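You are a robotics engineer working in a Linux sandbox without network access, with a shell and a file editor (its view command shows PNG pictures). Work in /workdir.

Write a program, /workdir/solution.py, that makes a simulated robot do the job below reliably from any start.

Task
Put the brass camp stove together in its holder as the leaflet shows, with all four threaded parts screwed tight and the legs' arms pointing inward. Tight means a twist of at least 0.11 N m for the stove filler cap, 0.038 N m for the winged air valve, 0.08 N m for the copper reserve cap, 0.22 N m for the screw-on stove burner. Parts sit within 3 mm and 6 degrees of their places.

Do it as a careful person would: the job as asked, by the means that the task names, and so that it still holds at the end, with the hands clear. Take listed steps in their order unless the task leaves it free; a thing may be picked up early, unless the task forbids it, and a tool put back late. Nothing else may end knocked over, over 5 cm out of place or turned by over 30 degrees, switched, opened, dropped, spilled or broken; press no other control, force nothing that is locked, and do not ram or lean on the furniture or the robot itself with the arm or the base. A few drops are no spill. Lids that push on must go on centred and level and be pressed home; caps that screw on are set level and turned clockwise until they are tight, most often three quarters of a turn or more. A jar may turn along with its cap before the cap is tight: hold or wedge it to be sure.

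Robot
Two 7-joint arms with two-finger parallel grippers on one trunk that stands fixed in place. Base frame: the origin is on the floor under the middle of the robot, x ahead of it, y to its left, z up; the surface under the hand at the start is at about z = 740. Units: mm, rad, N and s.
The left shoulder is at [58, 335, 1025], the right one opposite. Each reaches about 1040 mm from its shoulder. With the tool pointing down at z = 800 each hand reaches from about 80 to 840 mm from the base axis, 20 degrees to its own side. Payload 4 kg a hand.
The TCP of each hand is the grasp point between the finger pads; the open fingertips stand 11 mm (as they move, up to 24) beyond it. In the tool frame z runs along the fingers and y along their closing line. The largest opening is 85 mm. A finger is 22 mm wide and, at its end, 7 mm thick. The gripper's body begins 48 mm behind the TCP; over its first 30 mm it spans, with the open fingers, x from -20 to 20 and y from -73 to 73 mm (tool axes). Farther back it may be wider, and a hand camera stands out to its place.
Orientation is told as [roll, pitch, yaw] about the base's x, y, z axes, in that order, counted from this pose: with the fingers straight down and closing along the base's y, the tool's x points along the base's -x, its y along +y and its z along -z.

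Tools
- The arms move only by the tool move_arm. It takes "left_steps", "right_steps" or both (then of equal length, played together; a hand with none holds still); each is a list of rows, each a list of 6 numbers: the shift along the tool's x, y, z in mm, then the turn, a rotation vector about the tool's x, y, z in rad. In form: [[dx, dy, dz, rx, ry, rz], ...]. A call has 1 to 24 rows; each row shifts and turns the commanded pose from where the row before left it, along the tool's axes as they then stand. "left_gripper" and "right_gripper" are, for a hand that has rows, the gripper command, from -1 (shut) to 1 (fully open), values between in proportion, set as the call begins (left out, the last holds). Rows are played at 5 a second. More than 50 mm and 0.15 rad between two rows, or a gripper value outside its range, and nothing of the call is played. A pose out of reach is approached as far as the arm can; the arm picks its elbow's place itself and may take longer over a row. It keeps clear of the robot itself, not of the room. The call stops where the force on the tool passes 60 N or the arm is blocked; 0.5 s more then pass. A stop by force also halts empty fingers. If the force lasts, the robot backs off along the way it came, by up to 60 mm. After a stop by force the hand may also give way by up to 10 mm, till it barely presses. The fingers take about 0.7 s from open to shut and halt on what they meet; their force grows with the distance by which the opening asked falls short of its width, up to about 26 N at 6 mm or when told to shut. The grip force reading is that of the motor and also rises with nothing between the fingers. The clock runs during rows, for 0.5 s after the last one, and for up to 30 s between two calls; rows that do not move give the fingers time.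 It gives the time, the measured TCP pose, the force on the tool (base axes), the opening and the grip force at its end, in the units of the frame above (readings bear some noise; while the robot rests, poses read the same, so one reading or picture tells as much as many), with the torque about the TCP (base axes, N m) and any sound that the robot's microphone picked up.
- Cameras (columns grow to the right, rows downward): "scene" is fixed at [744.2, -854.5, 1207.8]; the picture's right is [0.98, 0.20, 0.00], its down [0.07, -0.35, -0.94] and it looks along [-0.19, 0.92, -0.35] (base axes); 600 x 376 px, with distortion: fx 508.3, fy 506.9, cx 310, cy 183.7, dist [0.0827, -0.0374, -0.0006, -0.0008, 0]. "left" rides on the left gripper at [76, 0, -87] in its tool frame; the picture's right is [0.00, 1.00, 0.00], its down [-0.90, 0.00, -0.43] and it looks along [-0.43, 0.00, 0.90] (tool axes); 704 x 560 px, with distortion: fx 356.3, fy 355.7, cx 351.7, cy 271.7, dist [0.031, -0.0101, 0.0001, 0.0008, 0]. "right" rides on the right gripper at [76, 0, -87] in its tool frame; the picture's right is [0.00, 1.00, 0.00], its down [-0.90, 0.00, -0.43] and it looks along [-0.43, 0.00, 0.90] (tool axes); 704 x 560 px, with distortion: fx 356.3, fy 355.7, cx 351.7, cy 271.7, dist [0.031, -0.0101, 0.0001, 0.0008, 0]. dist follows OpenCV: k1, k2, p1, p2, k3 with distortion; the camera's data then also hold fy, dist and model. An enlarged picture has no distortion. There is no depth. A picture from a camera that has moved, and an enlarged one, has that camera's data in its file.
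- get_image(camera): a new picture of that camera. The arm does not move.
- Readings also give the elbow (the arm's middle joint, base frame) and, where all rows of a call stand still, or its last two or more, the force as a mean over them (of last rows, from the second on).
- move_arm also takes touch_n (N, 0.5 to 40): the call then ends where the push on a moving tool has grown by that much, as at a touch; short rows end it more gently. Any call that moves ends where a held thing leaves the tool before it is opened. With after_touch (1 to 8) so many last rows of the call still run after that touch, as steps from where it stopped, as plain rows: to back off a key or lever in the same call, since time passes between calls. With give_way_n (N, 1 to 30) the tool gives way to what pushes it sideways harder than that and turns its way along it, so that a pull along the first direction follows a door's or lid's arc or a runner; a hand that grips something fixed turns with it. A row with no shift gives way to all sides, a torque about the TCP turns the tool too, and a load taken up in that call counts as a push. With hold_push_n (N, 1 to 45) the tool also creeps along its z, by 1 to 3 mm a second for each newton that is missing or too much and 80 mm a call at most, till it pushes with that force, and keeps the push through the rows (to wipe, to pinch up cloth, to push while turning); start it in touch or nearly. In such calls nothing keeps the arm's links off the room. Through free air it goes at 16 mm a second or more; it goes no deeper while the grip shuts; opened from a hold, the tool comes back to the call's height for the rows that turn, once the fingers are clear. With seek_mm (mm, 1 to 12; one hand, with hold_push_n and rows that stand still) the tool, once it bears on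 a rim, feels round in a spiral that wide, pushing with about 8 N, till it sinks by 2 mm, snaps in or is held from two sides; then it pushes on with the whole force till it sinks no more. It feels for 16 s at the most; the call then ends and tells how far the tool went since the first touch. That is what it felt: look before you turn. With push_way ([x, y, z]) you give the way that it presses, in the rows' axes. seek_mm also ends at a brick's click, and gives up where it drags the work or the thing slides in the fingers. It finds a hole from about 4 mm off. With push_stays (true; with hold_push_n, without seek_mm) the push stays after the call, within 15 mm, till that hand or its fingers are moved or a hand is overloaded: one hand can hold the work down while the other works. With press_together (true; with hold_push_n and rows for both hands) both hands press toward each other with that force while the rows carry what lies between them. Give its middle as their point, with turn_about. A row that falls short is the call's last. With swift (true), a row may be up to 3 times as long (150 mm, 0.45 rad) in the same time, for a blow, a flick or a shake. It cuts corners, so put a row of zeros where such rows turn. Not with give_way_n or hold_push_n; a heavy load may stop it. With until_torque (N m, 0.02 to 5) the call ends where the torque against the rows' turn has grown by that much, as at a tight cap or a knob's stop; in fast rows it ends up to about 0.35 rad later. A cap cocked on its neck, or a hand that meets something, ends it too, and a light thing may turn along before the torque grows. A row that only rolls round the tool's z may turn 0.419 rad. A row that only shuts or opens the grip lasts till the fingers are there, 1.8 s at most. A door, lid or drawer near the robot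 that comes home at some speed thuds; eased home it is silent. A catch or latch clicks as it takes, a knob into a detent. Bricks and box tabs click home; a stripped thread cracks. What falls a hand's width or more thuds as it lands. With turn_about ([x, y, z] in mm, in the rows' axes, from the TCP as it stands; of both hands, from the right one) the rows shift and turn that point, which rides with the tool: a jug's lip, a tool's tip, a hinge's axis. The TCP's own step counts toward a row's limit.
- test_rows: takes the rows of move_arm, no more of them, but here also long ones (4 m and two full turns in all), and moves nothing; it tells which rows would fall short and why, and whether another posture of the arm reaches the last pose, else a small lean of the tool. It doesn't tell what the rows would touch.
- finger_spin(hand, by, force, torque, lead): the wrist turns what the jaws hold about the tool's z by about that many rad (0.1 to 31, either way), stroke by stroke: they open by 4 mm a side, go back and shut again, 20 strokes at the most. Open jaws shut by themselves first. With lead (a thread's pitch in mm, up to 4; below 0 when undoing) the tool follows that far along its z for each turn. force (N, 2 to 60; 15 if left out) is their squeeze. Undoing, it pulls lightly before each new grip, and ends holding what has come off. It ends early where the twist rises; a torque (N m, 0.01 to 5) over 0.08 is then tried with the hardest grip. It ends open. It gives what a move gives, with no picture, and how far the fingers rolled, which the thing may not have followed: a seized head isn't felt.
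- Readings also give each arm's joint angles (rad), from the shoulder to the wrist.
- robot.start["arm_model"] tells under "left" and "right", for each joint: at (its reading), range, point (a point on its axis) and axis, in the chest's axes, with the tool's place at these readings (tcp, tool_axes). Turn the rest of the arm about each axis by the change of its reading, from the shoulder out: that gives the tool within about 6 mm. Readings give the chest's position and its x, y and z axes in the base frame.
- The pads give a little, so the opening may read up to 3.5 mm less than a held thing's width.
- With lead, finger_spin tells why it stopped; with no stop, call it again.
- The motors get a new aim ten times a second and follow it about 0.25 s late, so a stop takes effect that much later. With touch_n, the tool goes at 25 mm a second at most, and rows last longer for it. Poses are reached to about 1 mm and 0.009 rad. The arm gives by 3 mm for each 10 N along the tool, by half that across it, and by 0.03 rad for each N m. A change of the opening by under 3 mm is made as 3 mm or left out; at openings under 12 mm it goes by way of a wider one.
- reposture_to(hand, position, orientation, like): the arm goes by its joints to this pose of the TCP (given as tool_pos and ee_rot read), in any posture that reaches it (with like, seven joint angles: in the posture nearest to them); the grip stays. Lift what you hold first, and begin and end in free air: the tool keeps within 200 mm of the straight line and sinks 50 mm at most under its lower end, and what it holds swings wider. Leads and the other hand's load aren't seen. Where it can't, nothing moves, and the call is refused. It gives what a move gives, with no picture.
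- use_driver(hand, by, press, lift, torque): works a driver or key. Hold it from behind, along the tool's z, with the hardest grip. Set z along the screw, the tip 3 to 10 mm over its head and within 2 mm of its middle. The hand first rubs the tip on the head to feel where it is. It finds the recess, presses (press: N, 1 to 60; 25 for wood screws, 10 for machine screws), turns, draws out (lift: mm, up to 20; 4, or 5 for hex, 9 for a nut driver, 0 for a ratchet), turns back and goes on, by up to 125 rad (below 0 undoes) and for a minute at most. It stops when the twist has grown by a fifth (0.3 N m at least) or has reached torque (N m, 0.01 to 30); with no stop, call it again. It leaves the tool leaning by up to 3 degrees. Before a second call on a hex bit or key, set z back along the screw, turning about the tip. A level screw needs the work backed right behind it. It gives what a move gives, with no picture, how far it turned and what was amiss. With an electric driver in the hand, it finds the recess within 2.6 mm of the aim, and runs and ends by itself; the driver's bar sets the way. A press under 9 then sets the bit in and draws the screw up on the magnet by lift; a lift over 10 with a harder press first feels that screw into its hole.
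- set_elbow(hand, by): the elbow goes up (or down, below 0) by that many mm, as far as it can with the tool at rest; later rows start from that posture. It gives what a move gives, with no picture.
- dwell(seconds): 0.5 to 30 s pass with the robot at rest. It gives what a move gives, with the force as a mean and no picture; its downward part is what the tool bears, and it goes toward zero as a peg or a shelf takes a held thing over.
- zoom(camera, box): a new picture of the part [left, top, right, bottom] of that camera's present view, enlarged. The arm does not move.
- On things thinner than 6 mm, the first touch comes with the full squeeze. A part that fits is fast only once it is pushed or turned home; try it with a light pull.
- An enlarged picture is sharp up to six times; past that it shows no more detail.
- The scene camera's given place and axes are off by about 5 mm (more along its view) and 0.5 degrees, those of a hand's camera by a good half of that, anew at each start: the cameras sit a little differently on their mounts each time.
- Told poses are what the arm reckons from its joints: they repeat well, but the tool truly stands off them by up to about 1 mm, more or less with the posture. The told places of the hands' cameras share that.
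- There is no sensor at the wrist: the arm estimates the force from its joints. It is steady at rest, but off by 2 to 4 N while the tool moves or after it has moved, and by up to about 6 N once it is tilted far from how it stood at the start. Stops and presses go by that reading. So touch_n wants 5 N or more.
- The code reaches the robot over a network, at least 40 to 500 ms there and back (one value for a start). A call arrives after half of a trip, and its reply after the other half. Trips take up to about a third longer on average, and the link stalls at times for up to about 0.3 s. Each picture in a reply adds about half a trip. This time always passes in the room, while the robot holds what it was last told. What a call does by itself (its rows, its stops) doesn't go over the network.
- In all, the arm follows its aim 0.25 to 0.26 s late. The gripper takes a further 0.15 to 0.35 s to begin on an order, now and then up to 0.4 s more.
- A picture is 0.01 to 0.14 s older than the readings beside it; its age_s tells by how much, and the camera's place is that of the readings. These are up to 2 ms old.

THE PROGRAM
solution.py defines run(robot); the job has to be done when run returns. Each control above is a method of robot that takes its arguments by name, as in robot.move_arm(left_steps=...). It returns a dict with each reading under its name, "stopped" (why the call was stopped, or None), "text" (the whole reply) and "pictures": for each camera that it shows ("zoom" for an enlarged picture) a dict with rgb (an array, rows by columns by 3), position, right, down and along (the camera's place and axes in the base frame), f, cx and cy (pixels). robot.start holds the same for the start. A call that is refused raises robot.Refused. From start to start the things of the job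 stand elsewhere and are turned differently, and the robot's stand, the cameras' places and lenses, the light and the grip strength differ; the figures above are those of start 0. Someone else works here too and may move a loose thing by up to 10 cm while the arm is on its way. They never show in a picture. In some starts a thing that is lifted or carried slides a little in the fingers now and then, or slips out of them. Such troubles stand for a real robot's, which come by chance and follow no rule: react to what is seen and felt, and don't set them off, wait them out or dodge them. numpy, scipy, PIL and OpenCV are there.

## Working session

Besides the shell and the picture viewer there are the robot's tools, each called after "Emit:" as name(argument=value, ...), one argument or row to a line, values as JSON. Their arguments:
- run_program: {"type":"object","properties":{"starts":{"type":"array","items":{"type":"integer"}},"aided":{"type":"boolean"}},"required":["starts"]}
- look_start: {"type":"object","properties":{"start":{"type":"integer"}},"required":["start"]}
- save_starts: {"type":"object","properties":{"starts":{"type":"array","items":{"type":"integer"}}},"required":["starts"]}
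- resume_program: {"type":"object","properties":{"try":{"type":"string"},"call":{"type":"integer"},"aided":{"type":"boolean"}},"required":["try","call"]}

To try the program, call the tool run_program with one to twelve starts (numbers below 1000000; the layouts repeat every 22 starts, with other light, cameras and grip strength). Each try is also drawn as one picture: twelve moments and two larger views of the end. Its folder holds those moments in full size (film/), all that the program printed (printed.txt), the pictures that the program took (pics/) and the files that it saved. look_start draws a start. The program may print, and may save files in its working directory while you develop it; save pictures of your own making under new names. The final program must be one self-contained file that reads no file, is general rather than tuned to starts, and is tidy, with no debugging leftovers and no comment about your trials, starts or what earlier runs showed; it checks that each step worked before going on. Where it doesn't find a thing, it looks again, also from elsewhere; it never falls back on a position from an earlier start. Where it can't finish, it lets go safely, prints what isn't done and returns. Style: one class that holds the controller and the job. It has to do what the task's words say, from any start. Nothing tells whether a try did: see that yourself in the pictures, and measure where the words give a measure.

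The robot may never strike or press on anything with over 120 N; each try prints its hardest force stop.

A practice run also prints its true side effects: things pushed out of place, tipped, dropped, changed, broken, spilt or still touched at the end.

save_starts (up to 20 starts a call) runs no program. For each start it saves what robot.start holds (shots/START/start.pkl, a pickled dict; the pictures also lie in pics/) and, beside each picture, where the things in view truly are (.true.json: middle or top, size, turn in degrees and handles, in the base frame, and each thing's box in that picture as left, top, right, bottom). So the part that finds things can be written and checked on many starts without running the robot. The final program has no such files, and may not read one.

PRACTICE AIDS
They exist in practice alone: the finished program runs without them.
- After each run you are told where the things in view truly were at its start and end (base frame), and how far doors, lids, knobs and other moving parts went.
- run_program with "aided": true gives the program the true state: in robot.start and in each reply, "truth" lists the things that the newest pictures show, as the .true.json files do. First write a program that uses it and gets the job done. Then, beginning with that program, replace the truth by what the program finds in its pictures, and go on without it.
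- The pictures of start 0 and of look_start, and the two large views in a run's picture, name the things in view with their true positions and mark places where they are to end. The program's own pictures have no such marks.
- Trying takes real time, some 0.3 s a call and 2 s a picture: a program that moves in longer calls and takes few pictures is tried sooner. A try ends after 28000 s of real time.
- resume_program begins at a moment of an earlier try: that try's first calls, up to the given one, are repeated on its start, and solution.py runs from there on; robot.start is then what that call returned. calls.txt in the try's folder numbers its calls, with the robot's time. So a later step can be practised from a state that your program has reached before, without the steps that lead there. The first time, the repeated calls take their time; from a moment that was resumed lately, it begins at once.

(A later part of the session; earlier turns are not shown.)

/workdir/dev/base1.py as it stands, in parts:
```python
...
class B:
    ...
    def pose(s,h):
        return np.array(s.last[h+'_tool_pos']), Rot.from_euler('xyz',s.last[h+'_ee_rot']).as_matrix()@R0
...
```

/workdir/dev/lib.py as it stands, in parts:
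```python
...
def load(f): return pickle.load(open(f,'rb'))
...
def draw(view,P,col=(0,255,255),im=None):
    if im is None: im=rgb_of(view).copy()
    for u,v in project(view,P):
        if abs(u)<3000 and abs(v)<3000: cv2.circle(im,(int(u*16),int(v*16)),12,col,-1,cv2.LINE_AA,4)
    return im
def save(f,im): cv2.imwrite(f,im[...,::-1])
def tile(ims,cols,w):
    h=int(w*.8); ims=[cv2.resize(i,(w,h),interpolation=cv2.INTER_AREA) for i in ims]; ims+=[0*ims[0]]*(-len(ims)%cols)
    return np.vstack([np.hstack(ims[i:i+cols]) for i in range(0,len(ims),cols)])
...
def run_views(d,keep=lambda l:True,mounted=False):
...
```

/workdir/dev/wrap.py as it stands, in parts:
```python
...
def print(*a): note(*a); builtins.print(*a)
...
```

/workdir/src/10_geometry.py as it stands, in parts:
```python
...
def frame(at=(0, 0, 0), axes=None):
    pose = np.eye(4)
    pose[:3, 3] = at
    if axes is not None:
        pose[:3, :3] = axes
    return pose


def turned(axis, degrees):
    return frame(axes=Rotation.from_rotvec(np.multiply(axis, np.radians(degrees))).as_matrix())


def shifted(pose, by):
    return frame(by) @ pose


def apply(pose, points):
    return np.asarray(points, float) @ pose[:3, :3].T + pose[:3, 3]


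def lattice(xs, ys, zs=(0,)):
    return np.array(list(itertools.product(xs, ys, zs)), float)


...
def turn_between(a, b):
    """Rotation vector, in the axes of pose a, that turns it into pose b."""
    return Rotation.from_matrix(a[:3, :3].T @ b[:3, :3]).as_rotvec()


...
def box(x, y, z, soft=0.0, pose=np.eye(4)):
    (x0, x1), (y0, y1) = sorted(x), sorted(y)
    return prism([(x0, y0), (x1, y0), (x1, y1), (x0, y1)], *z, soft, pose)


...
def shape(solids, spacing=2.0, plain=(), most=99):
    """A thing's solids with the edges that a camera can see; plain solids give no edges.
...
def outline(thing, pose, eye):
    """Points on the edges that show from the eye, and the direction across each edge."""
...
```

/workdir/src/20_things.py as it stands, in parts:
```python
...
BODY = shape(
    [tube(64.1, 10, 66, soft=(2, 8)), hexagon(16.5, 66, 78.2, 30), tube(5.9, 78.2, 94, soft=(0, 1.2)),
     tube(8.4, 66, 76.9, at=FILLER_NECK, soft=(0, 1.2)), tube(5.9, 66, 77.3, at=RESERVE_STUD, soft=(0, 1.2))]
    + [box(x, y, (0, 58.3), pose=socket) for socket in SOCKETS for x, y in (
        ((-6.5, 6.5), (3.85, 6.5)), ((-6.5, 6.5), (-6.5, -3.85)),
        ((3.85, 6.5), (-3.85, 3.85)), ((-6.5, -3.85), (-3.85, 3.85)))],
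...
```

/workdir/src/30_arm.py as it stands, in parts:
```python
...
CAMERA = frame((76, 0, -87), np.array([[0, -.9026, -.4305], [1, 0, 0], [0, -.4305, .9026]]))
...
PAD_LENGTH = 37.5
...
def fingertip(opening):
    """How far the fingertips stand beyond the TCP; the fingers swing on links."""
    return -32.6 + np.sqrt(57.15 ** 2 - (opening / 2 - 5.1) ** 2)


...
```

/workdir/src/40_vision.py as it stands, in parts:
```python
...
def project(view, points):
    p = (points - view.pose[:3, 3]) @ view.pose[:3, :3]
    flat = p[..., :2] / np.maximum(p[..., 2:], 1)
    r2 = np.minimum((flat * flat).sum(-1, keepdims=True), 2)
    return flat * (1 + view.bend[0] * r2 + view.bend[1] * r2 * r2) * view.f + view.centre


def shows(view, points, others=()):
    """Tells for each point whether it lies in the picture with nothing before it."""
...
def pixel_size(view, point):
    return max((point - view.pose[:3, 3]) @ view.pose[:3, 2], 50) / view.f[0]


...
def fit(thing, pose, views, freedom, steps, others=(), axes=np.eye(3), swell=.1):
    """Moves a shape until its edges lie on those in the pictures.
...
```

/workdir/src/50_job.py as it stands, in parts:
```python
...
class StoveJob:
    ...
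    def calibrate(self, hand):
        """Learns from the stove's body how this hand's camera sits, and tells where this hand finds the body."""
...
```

View /tmp/a.png

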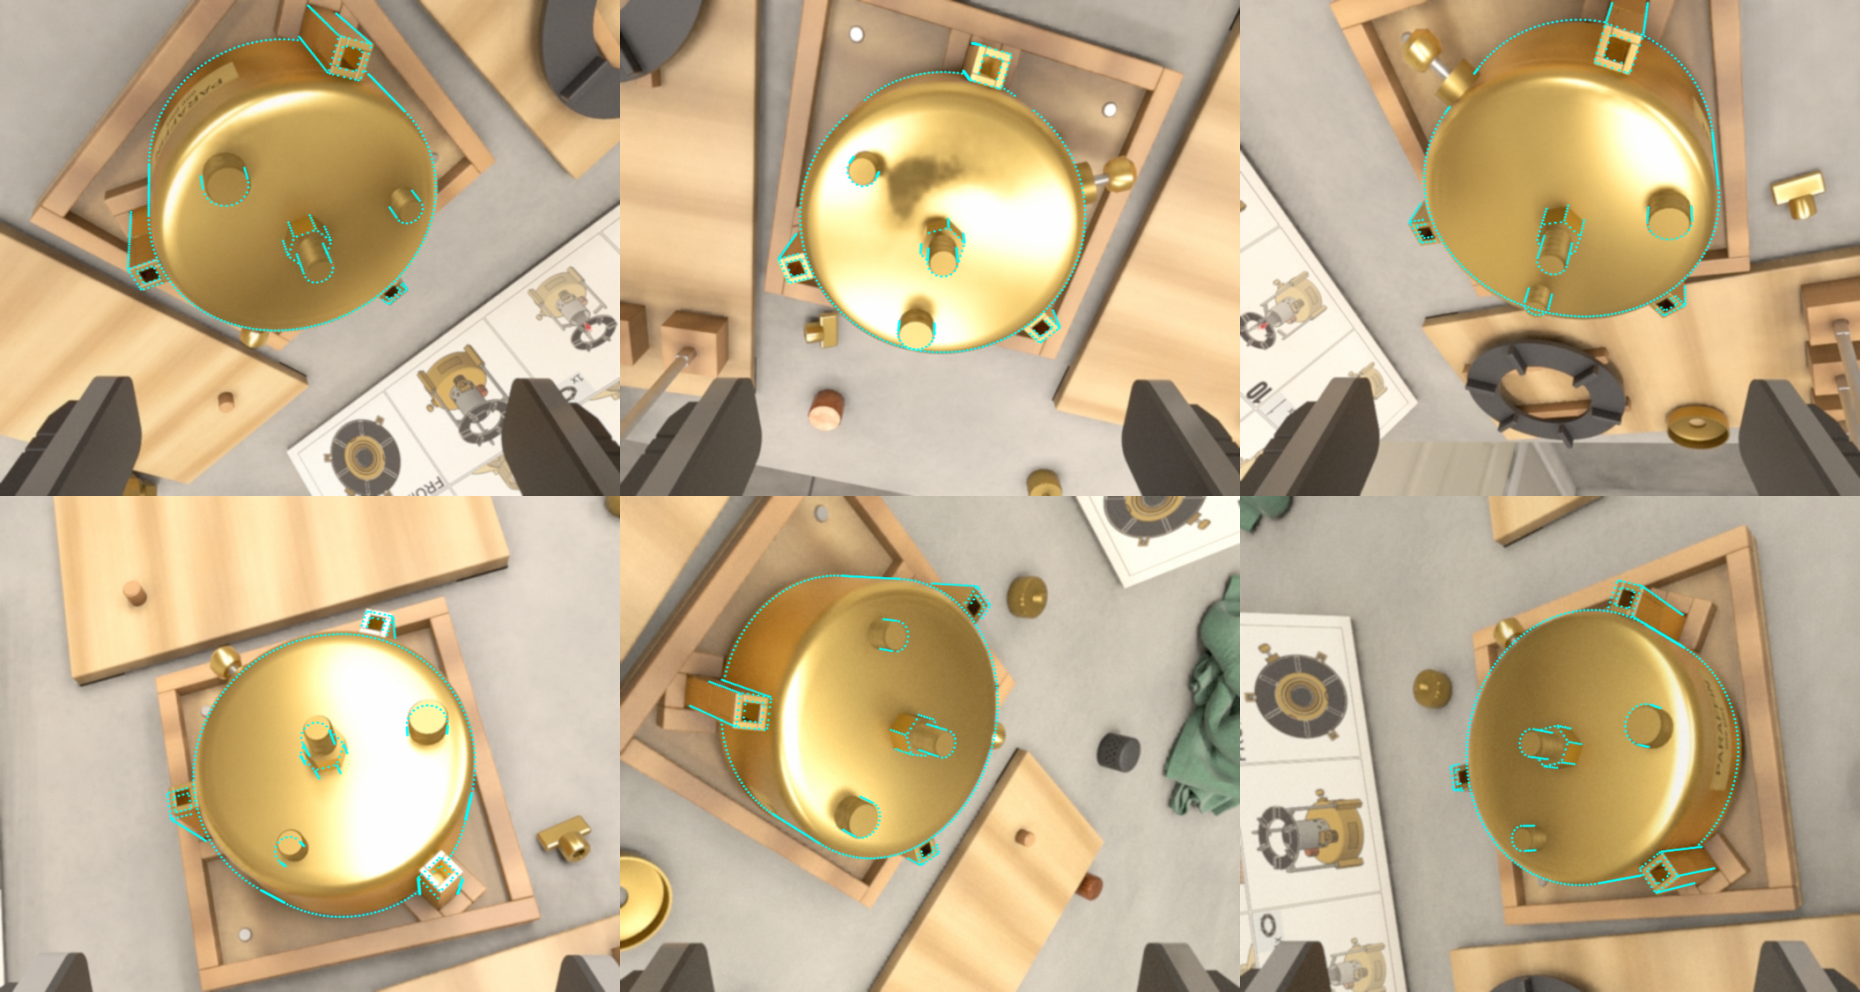

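```bash
cd /workdir; cat > /tmp/c3.py <<'EOF'
exec(open('/workdir/dev/lib.py').read())
for s in (11,7,9,5):
    d=f'/workdir/runs/024_start{s}'
    L=load(d+'/log.pkl'); F=sorted(glob.glob(d+'/pics/*_zoom.png'),key=lambda f:int(f.split('/')[-1].split('_')[0]))[-len(L):]
    for l,f in list(zip(L,F))[:26]:
        if l['camera']=='scene' or l['tag']=='over' and l['call']%3: continue
        j=json.load(open(f[:-4]+'.json')); T=shifted(l['tool'],-l['offset']); C=T@CAMERA
        u,_,v=np.linalg.svd(np.c_[j['right'],j['down'],j['along']]); told=frame(j['position'],u@v)
        print(s,l['call'],l['camera'][0],'base',(told-C)[:3,3],'tool',(np.linalg.inv(T)@told-CAMERA)[:3,3],'rot',np.degrees(turn_between(C,told)), j.get('age_s'))
print(j)
EOF
python3 /tmp/c3.py | head -70
```

```text
11 12 l base [-0.33  0.15  0.35] tool [ 0.32  0.15 -0.35] rot [ 0.09  0.   -0.09] 0.034
11 15 l base [-0.26 -0.34  0.04] tool [ 0.24 -0.34 -0.11] rot [ 0.02  0.08 -0.04] 0.035
11 24 r base [ 0.16 -0.41  0.02] tool [-0.16 -0.41 -0.02] rot [ 0.01 -0.01 -0.13] 0.049
11 27 r base [ 0.33 -1.06  0.18] tool [-0.33 -1.06 -0.18] rot [ 0.07  0.07 -0.12] 0.024
11 35 r base [ 0.29 -0.56  0.04] tool [-0.31 -0.54 -0.11] rot [ 0.09  0.01 -0.09] 0.032
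11 38 r base [ 0.95 -0.35  0.  ] tool [ 0.17  1.   -0.01] rot [-0.03  0.01 -0.06] 0.02
11 41 r base [ 0.44 -0.79  0.08] tool [ 0.84 -0.02 -0.35] rot [ 0.03  0.07 -0.02] 0.043
11 44 r base [ 0.8  -1.    0.43] tool [ 1.24 -0.2   0.49] rot [ 0.    0.04 -0.12] 0.027
11 49 l base [-0.2  -0.24  0.33] tool [ 0.13 -0.31 -0.3 ] rot [ 0.03  0.03 -0.09] 0.052
11 52 l base [ 0.28 -0.81 -0.07] tool [0.78 0.13 0.35] rot [-0.01  0.03 -0.08] 0.032
11 55 l base [-0.25  0.08  0.13] tool [-0.1  -0.23 -0.14] rot [-0.01  0.12 -0.06] 0.052
11 58 l base [0.3  0.18 0.31] tool [ 0.46  0.06 -0.05] rot [ 0.   -0.01 -0.08] 0.028
11 62 l base [0.19 0.06 0.41] tool [ 0.21  0.24 -0.32] rot [ 0.01 -0.01 -0.09] 0.019
11 65 l base [0.06 0.37 0.32] tool [ 0.21 -0.38 -0.22] rot [-0.02  0.11 -0.05] 0.045
11 68 l base [ 0.7  -0.03  0.4 ] tool [ 0.66 -0.47 -0.01] rot [-0.04  0.06 -0.07] 0.024
7 12 l base [-0.94  0.13 -0.57] tool [0.94 0.13 0.57] rot [ 0.06 -0.05  0.01] 0.051
7 15 l base [-0.64  0.12 -0.57] tool [0.79 0.13 0.35] rot [ 0.11 -0.09  0.04] 0.037
7 24 r base [-0.04  0.54  0.03] tool [ 0.04  0.54 -0.03] rot [ 0.05 -0.07 -0.  ] 0.051
7 27 r base [ 0.15  0.26 -0.2 ] tool [-0.15  0.25  0.2 ] rot [ 0.12 -0.08 -0.07] 0.041
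7 35 r base [-0.2   0.73  0.22] tool [0.19 0.76 0.05] rot [ 0.11 -0.14  0.01] 0.047
7 38 r base [0.82 0.96 0.04] tool [ 1.16 -0.39  0.29] rot [-0.09  0.02  0.08] 0.026
7 41 r base [ 0.47  0.65 -0.11] tool [0.66 0.29 0.38] rot [-0.08 -0.1  -0.11] 0.036
7 44 r base [ 0.9  -0.07  0.08] tool [ 0.43 -0.61  0.52] rot [0.   0.06 0.01] 0.029
7 49 l base [-0.55 -0.18 -0.51] tool [ 0.66 -0.07  0.39] rot [ 0.17 -0.05 -0.08] 0.046
7 52 l base [ 0.49 -1.22 -0.13] tool [1.19 0.13 0.54] rot [0.03 0.12 0.05] 0.04
7 55 l base [ 0.55  0.73 -0.32] tool [0.96 0.08 0.05] rot [-0.09 -0.05 -0.04] 0.039
7 58 l base [0.58 1.1  0.19] tool [ 1.09 -0.09  0.63] rot [-0.17 -0.03 -0.08] 0.024
7 62 l base [ 0.63  0.86 -0.14] tool [1.02 0.04 0.34] rot [-0.11 -0.1  -0.09] 0.023
7 65 l base [ 0.11 -0.94 -0.3 ] tool [0.94 0.01 0.32] rot [0.09 0.07 0.06] 0.039
7 69 l base [ 1.06 -0.52  0.25] tool [ 1.18 -0.01  0.25] rot [-0.07  0.09  0.03] 0.019
9 12 l base [-0.09  0.    0.03] tool [ 0.09  0.   -0.03] rot [ 0.02 -0.02  0.01] 0.019
9 15 l base [-0.45  0.1  -0.17] tool [0.48 0.1  0.03] rot [ 0.04 -0.01  0.08] 0.023
9 24 r base [-0.65  0.4   0.1 ] tool [ 0.65  0.4  -0.11] rot [-0.02  0.04  0.06] 0.026
9 27 r base [-0.56  0.26 -0.23] tool [0.56 0.26 0.23] rot [-0.01  0.04  0.06] 0.017
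9 35 r base [-0.16  1.02  0.12] tool [0.16 1.   0.24] rot [-0.01 -0.08  0.09] 0.034
9 38 r base [0.21 1.09 0.19] tool [ 0.72 -0.84  0.19] rot [0.12 0.   0.03] 0.042
9 41 r base [0.01 1.11 0.02] tool [ 1.11  0.02 -0.  ] rot [ 0.05 -0.01  0.03] 0.019
9 44 r base [-0.08  0.03  0.17] tool [-0.   -0.06 -0.18] rot [ 0.   -0.07  0.07] 0.026
9 49 l base [-0.38 -0.38  0.15] tool [ 0.34 -0.41 -0.14] rot [ 0.02 -0.    0.06] 0.037
9 52 l base [ 0.18 -0.45  0.01] tool [ 0.48  0.07 -0.01] rot [ 0.01 -0.06  0.02] 0.043
9 55 l base [0.2  0.36 0.03] tool [ 0.38  0.02 -0.15] rot [ 0.03 -0.03  0.05] 0.04
9 58 l base [0.33 0.36 0.15] tool [0.46 0.1  0.19] rot [ 0.03 -0.01 -0.01] 0.025
9 62 l base [0.18 0.2  0.19] tool [ 0.3   0.03 -0.11] rot [ 0.   -0.08  0.03] 0.039
9 65 l base [ 0.21  0.17 -0.04] tool [ 0.26  0.1  -0.02] rot [-0.01 -0.06  0.05] 0.029
9 69 l base [ 0.37 -0.04  0.01] tool [ 0.32  0.19 -0.01] rot [ 0.07 -0.1   0.07] 0.038
5 12 l base [-0.3   0.17  0.1 ] tool [ 0.3   0.17 -0.1 ] rot [ 0.11 -0.07 -0.01] 0.046
5 15 l base [-0.1   0.   -0.07] tool [0.12 0.   0.04] rot [ 0.16 -0.05 -0.08] 0.039
5 24 r base [-0.7   0.63  0.  ] tool [0.7  0.63 0.  ] rot [ 0.1  -0.05 -0.08] 0.021
5 27 r base [-0.3   0.55  0.1 ] tool [ 0.3   0.55 -0.1 ] rot [ 0.09  0.04 -0.05] 0.027
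5 35 r base [-0.54  0.89  0.22] tool [0.56 0.89 0.14] rot [ 0.06  0.01 -0.02] 0.036
5 38 r base [-0.14  0.81 -0.32] tool [ 0.71 -0.5   0.14] rot [-0.14 -0.05 -0.03] 0.052
5 41 r base [0.49 0.52 0.01] tool [ 0.16 -0.66  0.23] rot [-0.08  0.02  0.  ] 0.026
5 44 r base [-0.37  1.18  0.11] tool [ 1.18  0.33 -0.23] rot [-0.04 -0.06 -0.01] 0.037
5 48 l base [-0.08  0.05 -0.09] tool [0.08 0.08 0.07] rot [ 0.16 -0.02  0.01] 0.04
5 51 l base [ 0.05 -0.25  0.02] tool [0.24 0.08 0.03] rot [0.04 0.09 0.04] 0.032
5 54 l base [0.13 0.27 0.27] tool [ 0.19 -0.05 -0.35] rot [-0.02 -0.04  0.01] 0.049
5 57 l base [0.44 0.   0.34] tool [ 0.48  0.19 -0.22] rot [-0.02 -0.04  0.01] 0.05
5 61 l base [-0.09  0.07  0.08] tool [-0.07 -0.1  -0.07] rot [-0.03 -0.03 -0.  ] 0.052
5 64 l base [ 0.07 -0.15  0.05] tool [ 0.17  0.01 -0.05] rot [0.08 0.02 0.04] 0.05
5 68 r base [-0.31  1.05  0.1 ] tool [ 1.05 -0.31  0.08] rot [-0.   -0.1   0.01] 0.029
{'position': [533.3, -163.3, 950.3], 'right': [0.9718, -0.0314, 0.2339], 'down': [-0.0774, -0.9787, 0.1902], 'along': [0.223, -0.2029, -0.9534], 'f': 1428.4, 'cx': 338.9, 'cy': 404.5, 'age_s': 0.029}
```

```bash
cd /workdir; cat > /tmp/c4.py <<'EOF'
exec(open('/workdir/dev/lib.py').read())
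res={}
for s in (11,2,3,4,5,6,7,8,9,12,13,14):
    d=f'/workdir/runs/024_start{s}'
    V=run_views(d,lambda l:l['tag']=='cal' and l['camera']!='scene')
    for v in V: v.t0=v.told; v.t1=shifted(v.tool,-v.log['offset'])@CAMERA
    for h in ('right','left'):
        W=[v for v in V if v.camera==h]; b0=W[0].log['body']; row=[]
        for al in (-1,0,.5,1,1.5,2):
            for v in W:
                v.told=v.pose=frame(v.t0[:3,3]+al*(v.t1-v.t0)[:3,3], v.t0[:3,:3]@Rotation.from_rotvec(al*turn_between(v.t0,v.t1)).as_matrix())
            b=b0
            for _ in range(2): b,m=calibrate(W,b)
            row.append(np.mean([fit(BODY,b,[v],(.01,)*6,(.4,)).share for v in W]))
            res.setdefault(al,[]).append(row[-1])
        print(s,h[0],np.array(row))
print({k:round(np.mean(v),3) for k,v in res.items()})
EOF
python3 /tmp/c4.py
```

```text
11 r [0.52 0.51 0.5  0.49 0.48 0.48]
11 l [0.66 0.73 0.73 0.71 0.67 0.63]
2 r [0.71 0.75 0.74 0.7  0.65 0.61]
2 l [0.74 0.74 0.74 0.74 0.72 0.71]
3 r [0.59 0.61 0.61 0.6  0.59 0.58]
3 l [0.72 0.7  0.68 0.64 0.62 0.59]
4 r [0.7  0.76 0.74 0.69 0.62 0.57]
4 l [0.57 0.59 0.59 0.58 0.56 0.54]
5 r [0.71 0.77 0.75 0.7  0.65 0.59]
5 l [0.76 0.77 0.76 0.74 0.72 0.7 ]
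6 r [0.69 0.75 0.76 0.75 0.72 0.68]
6 l [0.67 0.69 0.69 0.67 0.65 0.62]
7 r [0.47 0.48 0.49 0.48 0.47 0.45]
7 l [0.66 0.7  0.71 0.71 0.71 0.7 ]
8 r [0.71 0.77 0.78 0.76 0.73 0.68]
8 l [0.65 0.7  0.69 0.66 0.61 0.57]
9 r [0.61 0.64 0.65 0.66 0.66 0.65]
9 l [0.71 0.71 0.71 0.7  0.69 0.67]
12 r [0.64 0.64 0.64 0.64 0.64 0.63]
12 l [0.65 0.7  0.71 0.71 0.69 0.66]
13 r [0.73 0.76 0.75 0.73 0.71 0.69]
13 l [0.7  0.71 0.71 0.7  0.69 0.68]
14 r [0.73 0.76 0.72 0.67 0.61 0.55]
14 l [0.66 0.64 0.62 0.6  0.58 0.56]
{-1: np.float64(0.664), 0: np.float64(0.691), 0.5: np.float64(0.686), 1: np.float64(0.669), 1.5: np.float64(0.644), 2: np.float64(0.616)}
```

```bash
cd /workdir; cat > /tmp/c5.py <<'EOF'
exec(open('/workdir/dev/lib.py').read())
marks = lattice((-60, 60), (-60, 60), (50, 90))
def cal(views, body, use):
    fits = [fit(BODY, body, [view], (6, 6, 6, 2, 2, 2), (2.5, 1.8, 1.2, .8, .5, .4, .3)) for view in views]
    seen = [project(view, apply(found.pose, marks)) for view, found in zip(views, fits)]
    def unpack(x):
        mount = frame(x[3:6], Rotation.from_rotvec(x[6:9] / 500).as_matrix()); e=x[9:]*use
        for view in views:
            view.pose = view.told @ mount; view.f=view.f0*(1+e[0]/300)
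        return shifted(b0, (*x[:2], e[1])) @ turned(Z, x[2])@turned(X,e[2]/3)@turned(Y,e[3]/3), mount, e
    def misses(x):
        points = apply(unpack(x)[0], marks)
        return np.concatenate([x[3:] / 6] + [(project(view, points) - uv).ravel() * pixel_size(view, points[0]) * found.share for view, found, uv in zip(views, fits, seen)])
    r=optimize.least_squares(misses, np.zeros(13), loss="soft_l1", f_scale=.5)
    return *unpack(r.x), np.sqrt(np.mean(r.fun[10:]**2))
for s in (11,7,3,12,9,5):
    d=f'/workdir/runs/024_start{s}'
    V=run_views(d,lambda l:l['tag']=='cal' and l['camera']!='scene')
    for v in V: v.f0=v.f
    for h in ('right','left'):
        W=[v for v in V if v.camera==h]; b0=W[0].log['body']
        for use in ([0,0,0,0],[1,0,0,0],[0,1,0,0],[0,0,1,1],[1,1,1,1]):
            b=b0
            for v in W: v.pose=v.told; v.f=v.f0
            for _ in range(3): b,m,e,r=cal(W,b,np.array(use))
            print(s,h[0],use,b[:3,3],m[:3,3],np.degrees(turn_between(np.eye(4),m)),e,round(r,2),np.array([fit(BODY,b,[v],(.01,)*6,(.4,)).share for v in W]))
EOF
python3 /tmp/c5.py
```

```text
11 r [0, 0, 0, 0] [670.5 -47.3 749. ] [-0.36 -7.57  8.73] [-1.03 -0.77  0.06] [-0. -0. -0.  0.] 0.7 [0.55 0.7  0.43 0.35]
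11 r [1, 0, 0, 0] [670.5  -47.37 749.  ] [-0.7  -6.56  3.08] [-0.8  -0.67  0.06] [7.68 0.   0.   0.  ] 0.69 [0.53 0.7  0.44 0.34]
11 r [0, 1, 0, 0] [670.05 -47.73 753.23] [-0.61 -1.92  5.24] [-0.15 -0.73  0.06] [-0.    4.23  0.    0.  ] 0.28 [0.57 0.73 0.69 0.54]
11 r [0, 0, 1, 1] [670.21 -47.1  749.  ] [-0.28 -7.91  8.76] [-1.11 -0.8   0.12] [ 0.    0.   -0.19  0.91] 0.67 [0.55 0.72 0.44 0.35]
11 r [1, 1, 1, 1] [669.95 -47.36 753.21] [-0.45 -2.28  5.62] [-0.23 -0.78  0.11] [-0.55  4.21  0.44  0.86] 0.24 [0.57 0.74 0.69 0.59]
11 l [0, 0, 0, 0] [671.31 -49.64 749.  ] [-3.13  2.14  1.65] [ 0.06  0.07 -0.  ] [ 0. -0.  0. -0.] 0.2 [0.7  0.83 0.77 0.63]
11 l [1, 0, 0, 0] [671.32 -49.64 749.  ] [-3.12  2.11  1.92] [ 0.05  0.07 -0.  ] [-0.36  0.    0.   -0.  ] 0.2 [0.7  0.83 0.77 0.63]
11 l [0, 1, 0, 0] [671.39 -49.8  748.38] [-3.09  1.46  2.14] [-0.05  0.05  0.01] [-0.   -0.62 -0.    0.  ] 0.18 [0.72 0.83 0.78 0.62]
11 l [0, 0, 1, 1] [671.05 -49.64 749.  ] [-3.19  2.05  1.66] [ 0.04  0.1  -0.12] [ 0.    0.   -0.46  0.5 ] 0.19 [0.72 0.82 0.76 0.65]
11 l [1, 1, 1, 1] [671.07 -49.84 748.29] [-3.18  1.25  1.9 ] [-0.09  0.09 -0.13] [ 0.43 -0.71 -0.62  0.57] 0.16 [0.73 0.83 0.79 0.65]
7 r [0, 0, 0, 0] [705.25  55.18 749.  ] [ 1.1   1.47 -6.42] [0.1  0.05 0.27] [ 0.  0. -0. -0.] 0.39 [0.49 0.63 0.41 0.39]
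7 r [1, 0, 0, 0] [705.23  55.19 749.  ] [ 0.83  1.16 -1.83] [0.03 0.11 0.28] [-5.62 -0.    0.   -0.  ] 0.38 [0.48 0.66 0.42 0.37]
7 r [0, 1, 0, 0] [705.66  55.49 747.12] [ 1.79  0.51 -5.18] [ 0.04 -0.07  0.22] [-0.   -1.88 -0.    0.  ] 0.24 [0.57 0.72 0.57 0.51]
7 r [0, 0, 1, 1] [705.   54.6 749. ] [ 1.    1.45 -6.34] [0.09 0.09 0.2 ] [-0.   -0.   -1.61 -0.55] 0.36 [0.56 0.62 0.39 0.37]
7 r [1, 1, 1, 1] [705.18  55.15 747.09] [ 1.77  0.32 -3.32] [-0.01 -0.06  0.2 ] [-2.08 -1.91 -1.62  0.14] 0.18 [0.64 0.73 0.59 0.56]
7 l [0, 0, 0, 0] [707.5   55.87 749.  ] [3.36 4.44 5.21] [-0.02 -0.2  -0.04] [ 0.  0.  0. -0.] 0.21 [0.73 0.76 0.7  0.62]
7 l [1, 0, 0, 0] [707.5   55.85 749.  ] [3.33 4.25 6.31] [-0.06 -0.2  -0.03] [-1.58  0.   -0.    0.  ] 0.19 [0.73 0.76 0.69 0.63]
7 l [0, 1, 0, 0] [707.52  55.82 748.74] [3.35 4.16 5.4 ] [-0.06 -0.2  -0.04] [ 0.   -0.26  0.    0.  ] 0.2 [0.72 0.76 0.7  0.63]
7 l [0, 0, 1, 1] [707.27  55.7  749.  ] [3.27 4.22 5.18] [-0.07 -0.17 -0.13] [ 0.   -0.   -0.75  0.1 ] 0.2 [0.73 0.77 0.67 0.63]
7 l [1, 1, 1, 1] [707.27  55.63 748.71] [3.23 3.73 6.2 ] [-0.16 -0.16 -0.12] [-1.14 -0.29 -0.79  0.14] 0.18 [0.72 0.77 0.68 0.67]
3 r [0, 0, 0, 0] [566.04  57.22 749.  ] [ 1.    1.14 -2.82] [ 0.29 -0.14  0.07] [-0.  0. -0. -0.] 0.29 [0.63 0.71 0.55 0.54]
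3 r [1, 0, 0, 0] [566.    57.25 749.  ] [ 1.04  0.85 -0.55] [ 0.22 -0.16  0.07] [-2.87 -0.    0.    0.  ] 0.31 [0.61 0.72 0.55 0.53]
3 r [0, 1, 0, 0] [566.12  57.3  748.39] [ 1.31  0.66 -2.51] [ 0.23 -0.2   0.02] [ 0.   -0.61 -0.   -0.  ] 0.27 [0.68 0.71 0.6  0.56]
3 r [0, 0, 1, 1] [565.66  57.19 749.  ] [ 1.24  0.86 -2.88] [ 0.23 -0.21  0.1 ] [ 0.    0.   -0.77  0.52] 0.3 [0.61 0.68 0.58 0.56]
3 r [1, 1, 1, 1] [565.66  57.26 748.32] [ 1.69  0.16 -1.7 ] [ 0.12 -0.29  0.04] [-1.08 -0.68 -0.93  0.7 ] 0.23 [0.67 0.71 0.61 0.58]
3 l [0, 0, 0, 0] [565.2   56.47 749.  ] [  0.6    0.9  -13.54] [-0.13  0.15  0.03] [ 0.  0. -0.  0.] 0.31 [0.72 0.72 0.72 0.65]
3 l [1, 0, 0, 0] [565.2  56.4 749. ] [ 0.56 -0.33 -5.9 ] [-0.38  0.19  0.  ] [-9.87 -0.    0.    0.  ] 0.24 [0.67 0.74 0.67 0.57]
3 l [0, 1, 0, 0] [565.22  56.41 748.42] [  0.76   0.22 -13.11] [-0.22  0.12  0.02] [ 0.   -0.58 -0.    0.  ] 0.3 [0.74 0.72 0.74 0.64]
3 l [0, 0, 1, 1] [565.11  56.31 749.  ] [  0.61   0.69 -13.57] [-0.18  0.15  0.02] [ 0.   -0.   -0.46 -0.15] 0.3 [0.72 0.72 0.7  0.66]
3 l [1, 1, 1, 1] [565.08  56.24 748.7 ] [ 0.66 -0.89 -6.21] [-0.49  0.17 -0.02] [-9.22 -0.3  -0.51 -0.01] 0.23 [0.68 0.74 0.68 0.58]
12 r [0, 0, 0, 0] [601.6   21.26 749.  ] [ 0.77  1.77 -5.12] [-0.19  0.12 -0.13] [ 0.  0. -0.  0.] 0.3 [0.55 0.75 0.69 0.57]
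12 r [1, 0, 0, 0] [601.6   21.28 749.  ] [ 0.67  1.65 -3.32] [-0.21  0.15 -0.14] [-2.38 -0.   -0.    0.  ] 0.29 [0.56 0.75 0.7  0.57]
12 r [0, 1, 0, 0] [601.75  21.5  747.94] [ 0.56  1.02 -4.33] [-0.22  0.17 -0.14] [ 0.   -1.06  0.   -0.  ] 0.27 [0.63 0.69 0.77 0.57]
12 r [0, 0, 1, 1] [601.62  21.03 749.  ] [ 0.53  1.81 -5.11] [-0.18  0.19 -0.14] [ 0.   -0.   -0.35 -0.41] 0.29 [0.57 0.74 0.67 0.6 ]
12 r [1, 1, 1, 1] [601.72  21.38 748.02] [ 0.44  1.   -3.5 ] [-0.23  0.2  -0.15] [-1.19 -0.98 -0.25 -0.16] 0.26 [0.63 0.69 0.75 0.58]
12 l [0, 0, 0, 0] [600.93  21.35 749.  ] [0.13 1.04 1.37] [-0.13 -0.15  0.13] [ 0. -0. -0.  0.] 0.26 [0.67 0.73 0.75 0.64]
12 l [1, 0, 0, 0] [600.92  21.34 749.  ] [0.12 0.86 2.73] [-0.17 -0.15  0.12] [-1.85  0.    0.   -0.  ] 0.25 [0.66 0.73 0.75 0.66]
12 l [0, 1, 0, 0] [600.93  21.39 749.24] [0.11 1.33 1.19] [-0.09 -0.15  0.14] [-0.    0.24  0.   -0.  ] 0.26 [0.67 0.72 0.76 0.63]
12 l [0, 0, 1, 1] [600.81  21.21 749.  ] [0.08 0.93 1.32] [-0.16 -0.14  0.1 ] [ 0.   -0.   -0.48 -0.01] 0.26 [0.67 0.71 0.74 0.65]
12 l [1, 1, 1, 1] [600.82  21.28 749.31] [0.04 1.11 2.84] [-0.14 -0.13  0.11] [-2.33  0.31 -0.38 -0.03] 0.24 [0.67 0.71 0.75 0.65]
9 r [0, 0, 0, 0] [671.65  92.38 749.  ] [-2.88 -1.01 -2.24] [-0.04 -0.25  0.04] [ 0.  0. -0. -0.] 0.18 [0.59 0.8  0.65 0.52]
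9 r [1, 0, 0, 0] [671.64  92.39 749.  ] [-2.96 -1.07 -1.3 ] [-0.05 -0.23  0.04] [-1.19 -0.   -0.    0.  ] 0.18 [0.59 0.8  0.66 0.51]
9 r [0, 1, 0, 0] [671.78  92.5  748.38] [-2.66 -1.33 -1.83] [-0.06 -0.29  0.01] [-0.   -0.62 -0.   -0.  ] 0.14 [0.64 0.81 0.7  0.57]
9 r [0, 0, 1, 1] [671.55  92.18 749.  ] [-2.95 -1.04 -2.22] [-0.05 -0.23  0.01] [-0.  -0.  -0.6 -0.2] 0.17 [0.62 0.8  0.64 0.53]
9 r [1, 1, 1, 1] [671.59  92.34 748.36] [-2.66 -1.42 -1.42] [-0.08 -0.29 -0.  ] [-0.46 -0.64 -0.67  0.04] 0.12 [0.67 0.81 0.7  0.6 ]
9 l [0, 0, 0, 0] [671.21  90.87 749.  ] [-1.66 -0.26  0.23] [ 0.04 -0.01 -0.03] [ 0. -0. -0.  0.] 0.3 [0.73 0.74 0.75 0.62]
9 l [1, 0, 0, 0] [671.22  90.84 749.  ] [-1.71 -0.58  3.52] [-0.02  0.   -0.02] [-4.41 -0.    0.    0.  ] 0.25 [0.72 0.73 0.74 0.64]
9 l [0, 1, 0, 0] [671.27  90.82 748.51] [-1.65 -0.77  0.58] [-0.02 -0.02 -0.02] [ 0.   -0.49 -0.    0.  ] 0.29 [0.73 0.75 0.77 0.63]
9 l [0, 0, 1, 1] [671.03  90.58 749.  ] [-1.76 -0.52  0.19] [-0.02  0.02 -0.1 ] [ 0.   -0.   -0.86 -0.17] 0.28 [0.73 0.73 0.72 0.65]
9 l [1, 1, 1, 1] [671.05  90.52 748.63] [-1.77 -1.27  3.24] [-0.15  0.03 -0.1 ] [-3.73 -0.37 -0.91 -0.12] 0.23 [0.72 0.73 0.73 0.66]
5 r [0, 0, 0, 0] [439.63  -9.6  749.  ] [-0.29  2.54  5.34] [-0.21 -0.16 -0.02] [-0.  0.  0. -0.] 0.12 [0.84 0.79 0.79 0.67]
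5 r [1, 0, 0, 0] [439.62  -9.6  749.  ] [-0.28  2.59  4.66] [-0.2  -0.16 -0.02] [ 0.95  0.   -0.    0.  ] 0.12 [0.84 0.79 0.78 0.67]
5 r [0, 1, 0, 0] [439.63  -9.61 749.03] [-0.28  2.56  5.32] [-0.21 -0.16 -0.02] [-0.    0.03  0.   -0.  ] 0.12 [0.84 0.79 0.79 0.67]
5 r [0, 0, 1, 1] [439.59  -9.76 749.  ] [-0.31  2.41  5.35] [-0.24 -0.15 -0.01] [ 0.   -0.   -0.08 -0.42] 0.11 [0.84 0.79 0.79 0.67]
5 r [1, 1, 1, 1] [439.59  -9.76 749.02] [-0.32  2.5   4.37] [-0.23 -0.15 -0.01] [ 1.35  0.02 -0.09 -0.42] 0.11 [0.84 0.79 0.8  0.67]
5 l [0, 0, 0, 0] [439.89 -10.31 749.  ] [ 0.62 -0.29 -0.62] [-0.03  0.11 -0.11] [ 0. -0.  0. -0.] 0.16 [0.72 0.76 0.78 0.82]
5 l [1, 0, 0, 0] [439.89 -10.31 749.  ] [ 0.62 -0.32 -0.05] [-0.04  0.1  -0.1 ] [-0.77 -0.    0.   -0.  ] 0.16 [0.71 0.75 0.77 0.82]
5 l [0, 1, 0, 0] [439.89 -10.31 748.9 ] [ 0.62 -0.34 -0.55] [-0.03  0.11 -0.1 ] [ 0.  -0.1  0.  -0. ] 0.16 [0.72 0.76 0.77 0.82]
5 l [0, 0, 1, 1] [439.91 -10.39 749.  ] [ 0.55 -0.35 -0.62] [-0.04  0.12 -0.08] [ 0.   -0.    0.05 -0.24] 0.16 [0.7  0.76 0.77 0.82]
5 l [1, 1, 1, 1] [439.91 -10.4  748.92] [ 0.59 -0.41 -0.15] [-0.05  0.11 -0.08] [-0.57 -0.08  0.05 -0.24] 0.16 [0.7  0.76 0.78 0.82]
```

```bash
cd /workdir; dev/lg 024_start11 59 330 | head -90; python3 - <<'EOF'
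import json
for c in ('left','right'):
    print(json.load(open(f'/workdir/runs/024_start11/pics/000_{c}.json')))
EOF
```

```text
  59   117 cal scene [-7.9 14.7 -7.4] [ 0.5  0.2 -0.3]
large wood [532.8  67.8] -39 0.49
large wood [ 818.1 -177.8] 135 0.48
hunt pot ring [([591, 138, 764], 0.24), ([527, 320, 754], 0.04)]
hunt burner [([956, -187, 756], 0.47), ([470, 103, 771], 0.2)]
hunt spirit cup [([475, 97, 748], 0.13), ([961, -187, 745], 0.1)]
hunt filler cap [([629, -289, 752], 0.61), ([473, 93, 773], 0.19)]
hunt reserve cap [([531, -144, 746], 0.63)]
hunt air valve [([563, -92, 742], 0.53), ([959, -203, 760], 0.22)]
hunt outer flame cap [([715, -384, 747], 0.45), ([594, 315, 752], 0.28)]
hunt windshield [([385, -49, 777], 0.33), ([558, 309, 785], 0.28)]
hunt inner flame cap [([784, -293, 765], 0.43), ([569, 226, 780], 0.29)]
  59   117 == spirit cup real 760
  68   161  found l [472.   98.9 742.3] tilt 4.1 moved 4 [3, 0.55, 0.58, 0.66, 'unsure']
  68   161 == windshield real 788
  74   170  found l [390.5 -38.1 749.6] tilt 19.1 moved 6 [2, 0.74, 0.79, 0.95]
  74   170 == filler cap real 796
  84   193  WEAK r [ 629.3 -284.7  740.5] tilt 0.5 moved 5 [3, 0.38, 0.4, 0.8]
  91   213 UNWIND None [-1.557, -0.749, -2.466, 1.794, 0.513, 0.469, 0.119]
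  96   228  WEAK r [467.3 102.3 768.4] tilt 49.7 moved 13 [3, 0.24, 0.26, 0.86]
 105   247  WEAK r [562.7 -92.8 740.3] tilt 157.2 moved 10 [3, 0.06, 0.2, 0.09]
 114   266  WEAK r [ 939.1 -192.7  757.1] tilt 121.3 moved 20 [3, 0.36, 0.4, 0.9]
hunt filler cap [([630, -288, 751], 0.36)]
 133   304  WEAK r [ 628.  -287.3  735. ] tilt 1.6 moved 5 [3, 0.36, 0.38, 0.75]
hunt filler cap [([627, -285, 746], 0.31), ([466, 94, 763], 0.22)]
 178   388  found r [ 628.7 -284.2  736.5] tilt 1.8 moved 3 [2, 0.55, 0.6, 0.85]
 178   388  plan r seat cost 16 w 25 gap 6 lean 2/0 tip [ 0. -0.  5.] 1s
 187   401  reach: part moved [ 1.7 -3.  -0.7] err [-0.4 -0.6 -0.6]
 189   403  picked 25.5
 193   407  held [ 0.7  1.1 -0.2] [ 0.2 -2.5  0. ] 0.61 216
 198   414    touch=5 [637.7 -81.3 848.1] F [0.1 0.3 4.4] Mz 0.11 gap 25.5 
 198   414  let go at [  0.2 -44.2  70.9]
 200   416 == filler cap real 1015
 209   430  WEAK r [650.  -79.6 827.7] tilt 68.8 misfit [ 8.  10.7 68.8  0. ] [3, 0.2, 0.21, 0.77]
hunt filler cap [([484, 91, 771], 0.3), ([541, -143, 751], 0.2)]
 227   461  WEAK r [467.6  92.6 761.4] tilt 57.9 moved 26 [3, 0.21, 0.22, 0.87]
 233   473  found r [ 549.8 -145.6  756.8] tilt 130.6 moved 2 [2, 0.57, 0.62, 0.88]
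 233   473  plan r [538.2  58.1 764.6] cost 17 w 25 gap 6 lean 36/5 tip [-4.   0.   7.3] 18s
Setback with the filler cap: it is no longer where it was.
 236   492  RECOVER 37.4 0.1
 236   492 == filler cap real 1107
 242   501  found r [ 549.6 -145.7  756.2] tilt 130.7 moved 2 [2, 0.56, 0.62, 0.89]
 242   501  plan l [538.2  58.1 764.6] cost 21 w 25 gap 6 lean 16/25 tip [-5.4  0.   9.5] 16s
 252   532  reach: part moved [ 3.2 -1.5  0.4] err [ 0.   0.1 -0.5]
 254   536  picked 25.2
 257   540  held [ 0.5 -0.4 -0.2] [ 0.  -0.4 -0.3] 0.85 143
Setback with the filler cap: the hand has no room the way it holds it.
 257   540  RECOVER 25.2 31.3
 260   548    touch=5 [ 543.9 -144.5  770.9] F [-1.3  0.8  0.4] Mz -0.03 gap 25.2 r10 the force on the tool ch
 260   548  let go at [ -15.6 -152.1    9.6]
 262   551 == filler cap real 1172
 268   558  found l [ 552.1 -146.1  759.1] tilt 133.9 moved 1 [2, 0.63, 0.68, 0.87]
 268   558  plan l [538.2  58.1 764.6] cost 20 w 25 gap 6 lean 19/25 tip [-4.5  0.   9.1] 14s
 277   584  reach: part moved [ 0.8 -0.4  0.4] err [-0.2  0.2  0.5]
 279   586  picked 25.2
 282   591  held [ 0.3 -0.1 -0.7] [ 0.   0.7 -0.2] 0.87 143
 285   597    touch=5 [539.6  60.2 781.8] F [-0.2 -0.6  2.1] Mz 0.15 gap 25.2 r11 the force on the tool ch
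 285   597  let go at [-170.3  -17.1   16. ]
 287   600 == filler cap real 1230
 293   608  found l [537.8  52.5 765. ] tilt 89.7 moved 6 [2, 0.66, 0.72, 0.8]
 293   608  plan l [534.3  49.8 764.6] cost 20 w 22 gap 6 lean 15/15 tip [ 0.   7.  10.9] 25s
 302   644  reach: part moved [0.  0.1 0.2] err [ 0.4 -0.2  0.6]
 304   646  picked 21.8
 307   650  held [ 0.2  0.2 -0.5] [ 0.2 -0.  -0.1] 0.66 136
 310   655    touch=5 [530.7  60.7 782.4] F [-0.5  0.3  0.7] Mz 0.08 gap 21.8 r9 the force on the tool ch
 310   655  let go at [-167.4  -26.    16.6]
 312   658 == filler cap real 1300
 318   666  found l [533.7  49.2 765. ] tilt 88.9 moved 1 [2, 0.69, 0.75, 0.87]
 318   666  plan l [527.3  58.1 752. ] cost 51 w 25 gap 6 lean 49/40 tip [-2.9  0.   8.2] 7s
 328   691  reach: part moved [0.  0.6 0.8] err [ 0.1 -0.3  0.6]
 330   694  picked 25.2
{'position': [352.5, 165.6, 1156.3], 'right': [-0.0011, 1.0, -0.0009], 'down': [0.9032, 0.0014, 0.4294], 'along': [0.4294, -0.0003, -0.9032], 'f': 356.3, 'cx': 351.7, 'cy': 271.7, 'fy': 355.7, 'dist': [0.031, -0.0101, 0.0001, 0.0008, 0], 'model': 'radial', 'age_s': 0.023}
{'position': [333.0, -211.6, 1172.8], 'right': [-0.0039, 1.0, -0.0011], 'down': [0.9056, 0.004, 0.4243], 'along': [0.4243, 0.0007, -0.9056], 'f': 356.3, 'cx': 351.7, 'cy': 271.7, 'fy': 355.7, 'dist': [0.031, -0.0101, 0.0001, 0.0008, 0], 'model': 'radial', 'age_s': 0.042}
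```

```bash
cd /workdir; cat > /tmp/c6.py <<'EOF'
exec(open('/workdir/dev/lib.py').read())
marks = lattice((-60, 60), (-60, 60), (50, 90))
for s,h,top in ((11,'right',210),(11,'left',210),(7,'right',130),(7,'left',130)):
    d=f'/workdir/runs/024_start{s}'
    V=run_views(d,lambda l:l['camera']==h and l['call']<top,True)
    b0=load(d+'/states.pkl'); b0=b0[min(b0)]['body']; m0=V[-1].log['mount']; o0=V[-1].log['offset']
    W=[];fits=[]
    for v in V:
        v.pose=shifted(v.told,o0)@m0
        f=fit(BODY, b0, [v], (6, 6, 6, 2, 2, 2), (2.5, 1.8, 1.2, .8, .5, .4, .3))
        if f.share>.5 and f.count>330: W.append(v); fits.append(f)
    seen = [project(view, apply(found.pose, marks)) for view, found in zip(W, fits)]
    print(s,h,[v.log['call'] for v in W])
    for use in ([0,0,0],[1,0,0],[0,1,1],[1,1,1]):
        def unpack(x):
            mount = frame(x[3:6], Rotation.from_rotvec(x[6:9] / 500).as_matrix()); e=x[9:]*use
            for view in W: view.pose = view.told @ mount
            return shifted(b0, (*x[:2], e[0])) @ turned(Z, x[2])@turned(X,e[1]/3)@turned(Y,e[2]/3), mount, e
        def each(x):
            points = apply(unpack(x)[0], marks)
            return [(project(view, points) - uv) * pixel_size(view, points[0]) for view, uv in zip(W, seen)]
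        r=optimize.least_squares(lambda x:np.r_[x[3:]/10,np.ravel(each(x))], np.zeros(12), loss="soft_l1", f_scale=.5)
        b,m,e=unpack(r.x)
        print('  ',use,b[:3,3],m[:3,3],np.degrees(turn_between(np.eye(4),m)),e,np.array([np.sqrt((q**2).sum(1).mean()) for q in each(r.x)]))
EOF
python3 /tmp/c6.py
```

```text
11 right [20, 28, 32, 35, 38, 41, 44, 157, 160]
   [0, 0, 0] [670.73 -47.56 749.  ] [-4.22 -6.94  7.28] [-1.05  0.19  0.02] [-0.  0.  0.] [1.96 1.41 0.62 0.73 1.36 1.98 2.38 2.97 3.71]
   [1, 0, 0] [670.49 -47.62 750.2 ] [-4.16 -6.07  6.59] [-0.96  0.18  0.02] [ 1.2 -0.  -0. ] [2.51 1.26 0.53 0.53 1.1  1.62 1.98 3.2  4.17]
   [0, 1, 1] [670.94 -47.47 749.  ] [-4.3  -7.    7.29] [-1.06  0.2   0.03] [ 0.    0.55 -0.21] [1.91 1.42 0.67 0.66 1.4  2.01 2.4  2.96 3.74]
   [1, 1, 1] [670.57 -47.39 750.27] [-4.31 -6.13  6.57] [-0.97  0.2   0.05] [1.27 0.56 0.26] [2.48 1.28 0.57 0.42 1.14 1.59 1.96 3.19 4.27]
11 left [4, 11, 49, 52, 55, 58, 147]
   [0, 0, 0] [671.32 -49.64 749.  ] [-2.72  1.05  1.68] [-0.21 -0.06  0.24] [-0.  0.  0.] [0.67 0.28 0.27 0.34 0.33 0.8  0.52]
   [1, 0, 0] [671.38 -49.77 748.53] [-2.67  0.65  2.12] [-0.25 -0.08  0.26] [-0.47 -0.    0.  ] [0.63 0.32 0.26 0.34 0.29 0.68 0.58]
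   [0, 1, 1] [671.15 -49.4  749.  ] [-2.78  1.09  1.72] [-0.2  -0.05  0.23] [0.   0.11 0.67] [0.56 0.3  0.2  0.38 0.37 0.76 0.41]
   [1, 1, 1] [671.21 -49.53 748.49] [-2.74  0.66  2.2 ] [-0.25 -0.07  0.26] [-0.51  0.13  0.72] [0.52 0.36 0.19 0.38 0.35 0.61 0.46]
7 right [20, 32, 35, 38, 41, 44]
   [0, 0, 0] [705.2  55.3 749. ] [ 0.78  0.63 -6.73] [-0.06  0.09  0.33] [-0. -0.  0.] [1.03 0.52 0.85 0.86 1.03 1.09]
   [1, 0, 0] [705.63  55.49 747.16] [ 1.18  0.14 -5.45] [-0.04  0.05  0.24] [-1.84 -0.   -0.  ] [1.11 0.53 0.59 0.61 0.42 0.69]
   [0, 1, 1] [704.74  54.51 749.  ] [ 0.99  0.72 -6.69] [-0.05  0.06  0.3 ] [-0.   -2.23 -0.41] [0.64 0.3  0.53 0.8  1.06 1.07]
   [1, 1, 1] [705.08  54.85 747.1 ] [ 1.2   0.42 -5.29] [0.01 0.05 0.21] [-1.9  -2.21 -0.18] [0.69 0.19 0.23 0.58 0.51 0.44]
7 left [4, 15, 49, 52, 55, 58]
   [0, 0, 0] [707.55  55.88 749.  ] [3.14 4.76 5.09] [ 0.07 -0.13 -0.18] [ 0. -0.  0.] [1.38 0.36 0.33 0.33 0.55 0.61]
   [1, 0, 0] [707.56  55.87 748.91] [3.14 4.73 5.15] [ 0.07 -0.13 -0.17] [-0.09 -0.   -0.  ] [1.38 0.37 0.34 0.34 0.55 0.59]
   [0, 1, 1] [707.06  55.78 749.  ] [3.15 4.71 5.11] [ 0.06 -0.12 -0.22] [-0.   -1.15  0.81] [1.01 0.33 0.22 0.39 0.71 0.45]
   [1, 1, 1] [707.07  55.78 748.93] [3.15 4.68 5.16] [ 0.06 -0.12 -0.21] [-0.07 -1.15  0.81] [1.01 0.34 0.22 0.39 0.7  0.43]
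```

```bash
cd /workdir; cat > /tmp/c7.py <<'EOF'
exec(open('/workdir/dev/lib.py').read())
def fingers(opening):
    half, tip = opening / 2, fingertip(opening)
    return shape([box((-11.0, 11.0), (side * (half), side * (half + 7.0)), (tip - PAD_LENGTH, tip)) for side in (1,-1)],1.5)
ims=[]
for s,calls in ((5,(35,)),(11,(35,181,182,183,184,185,193)),(9,range(60,140))):
    V=run_views(f'/workdir/runs/024_start{s}',lambda l:l['call'] in calls and l['camera']!='scene',True)
    for v in V:
        if s==9 and not (v.log['opening']<50 and v.f[0]<1500): continue
        P,_=outline(fingers(v.log['opening']),v.tool,v.pose[:3,3])
        if shows(Record(**{**vars(v),'screen':()}),P).mean()>.2:
            ims.append(draw(v,P)); print(s,v.log['call'],v.camera,v.log['opening'],v.f)
save('/tmp/a.png',tile(ims[:6],3,640))
EOF
python3 /tmp/c7.py
```

```text
5 35 right 85.1 [564.6 564.6]
11 35 right 85.1 [566.8 566.8]
11 182 right 37.7 [1475.1 1475.1]
9 79 left 25.3 [479.4 479.4]
9 98 left 34.8 [1495.3 1495.3]
```

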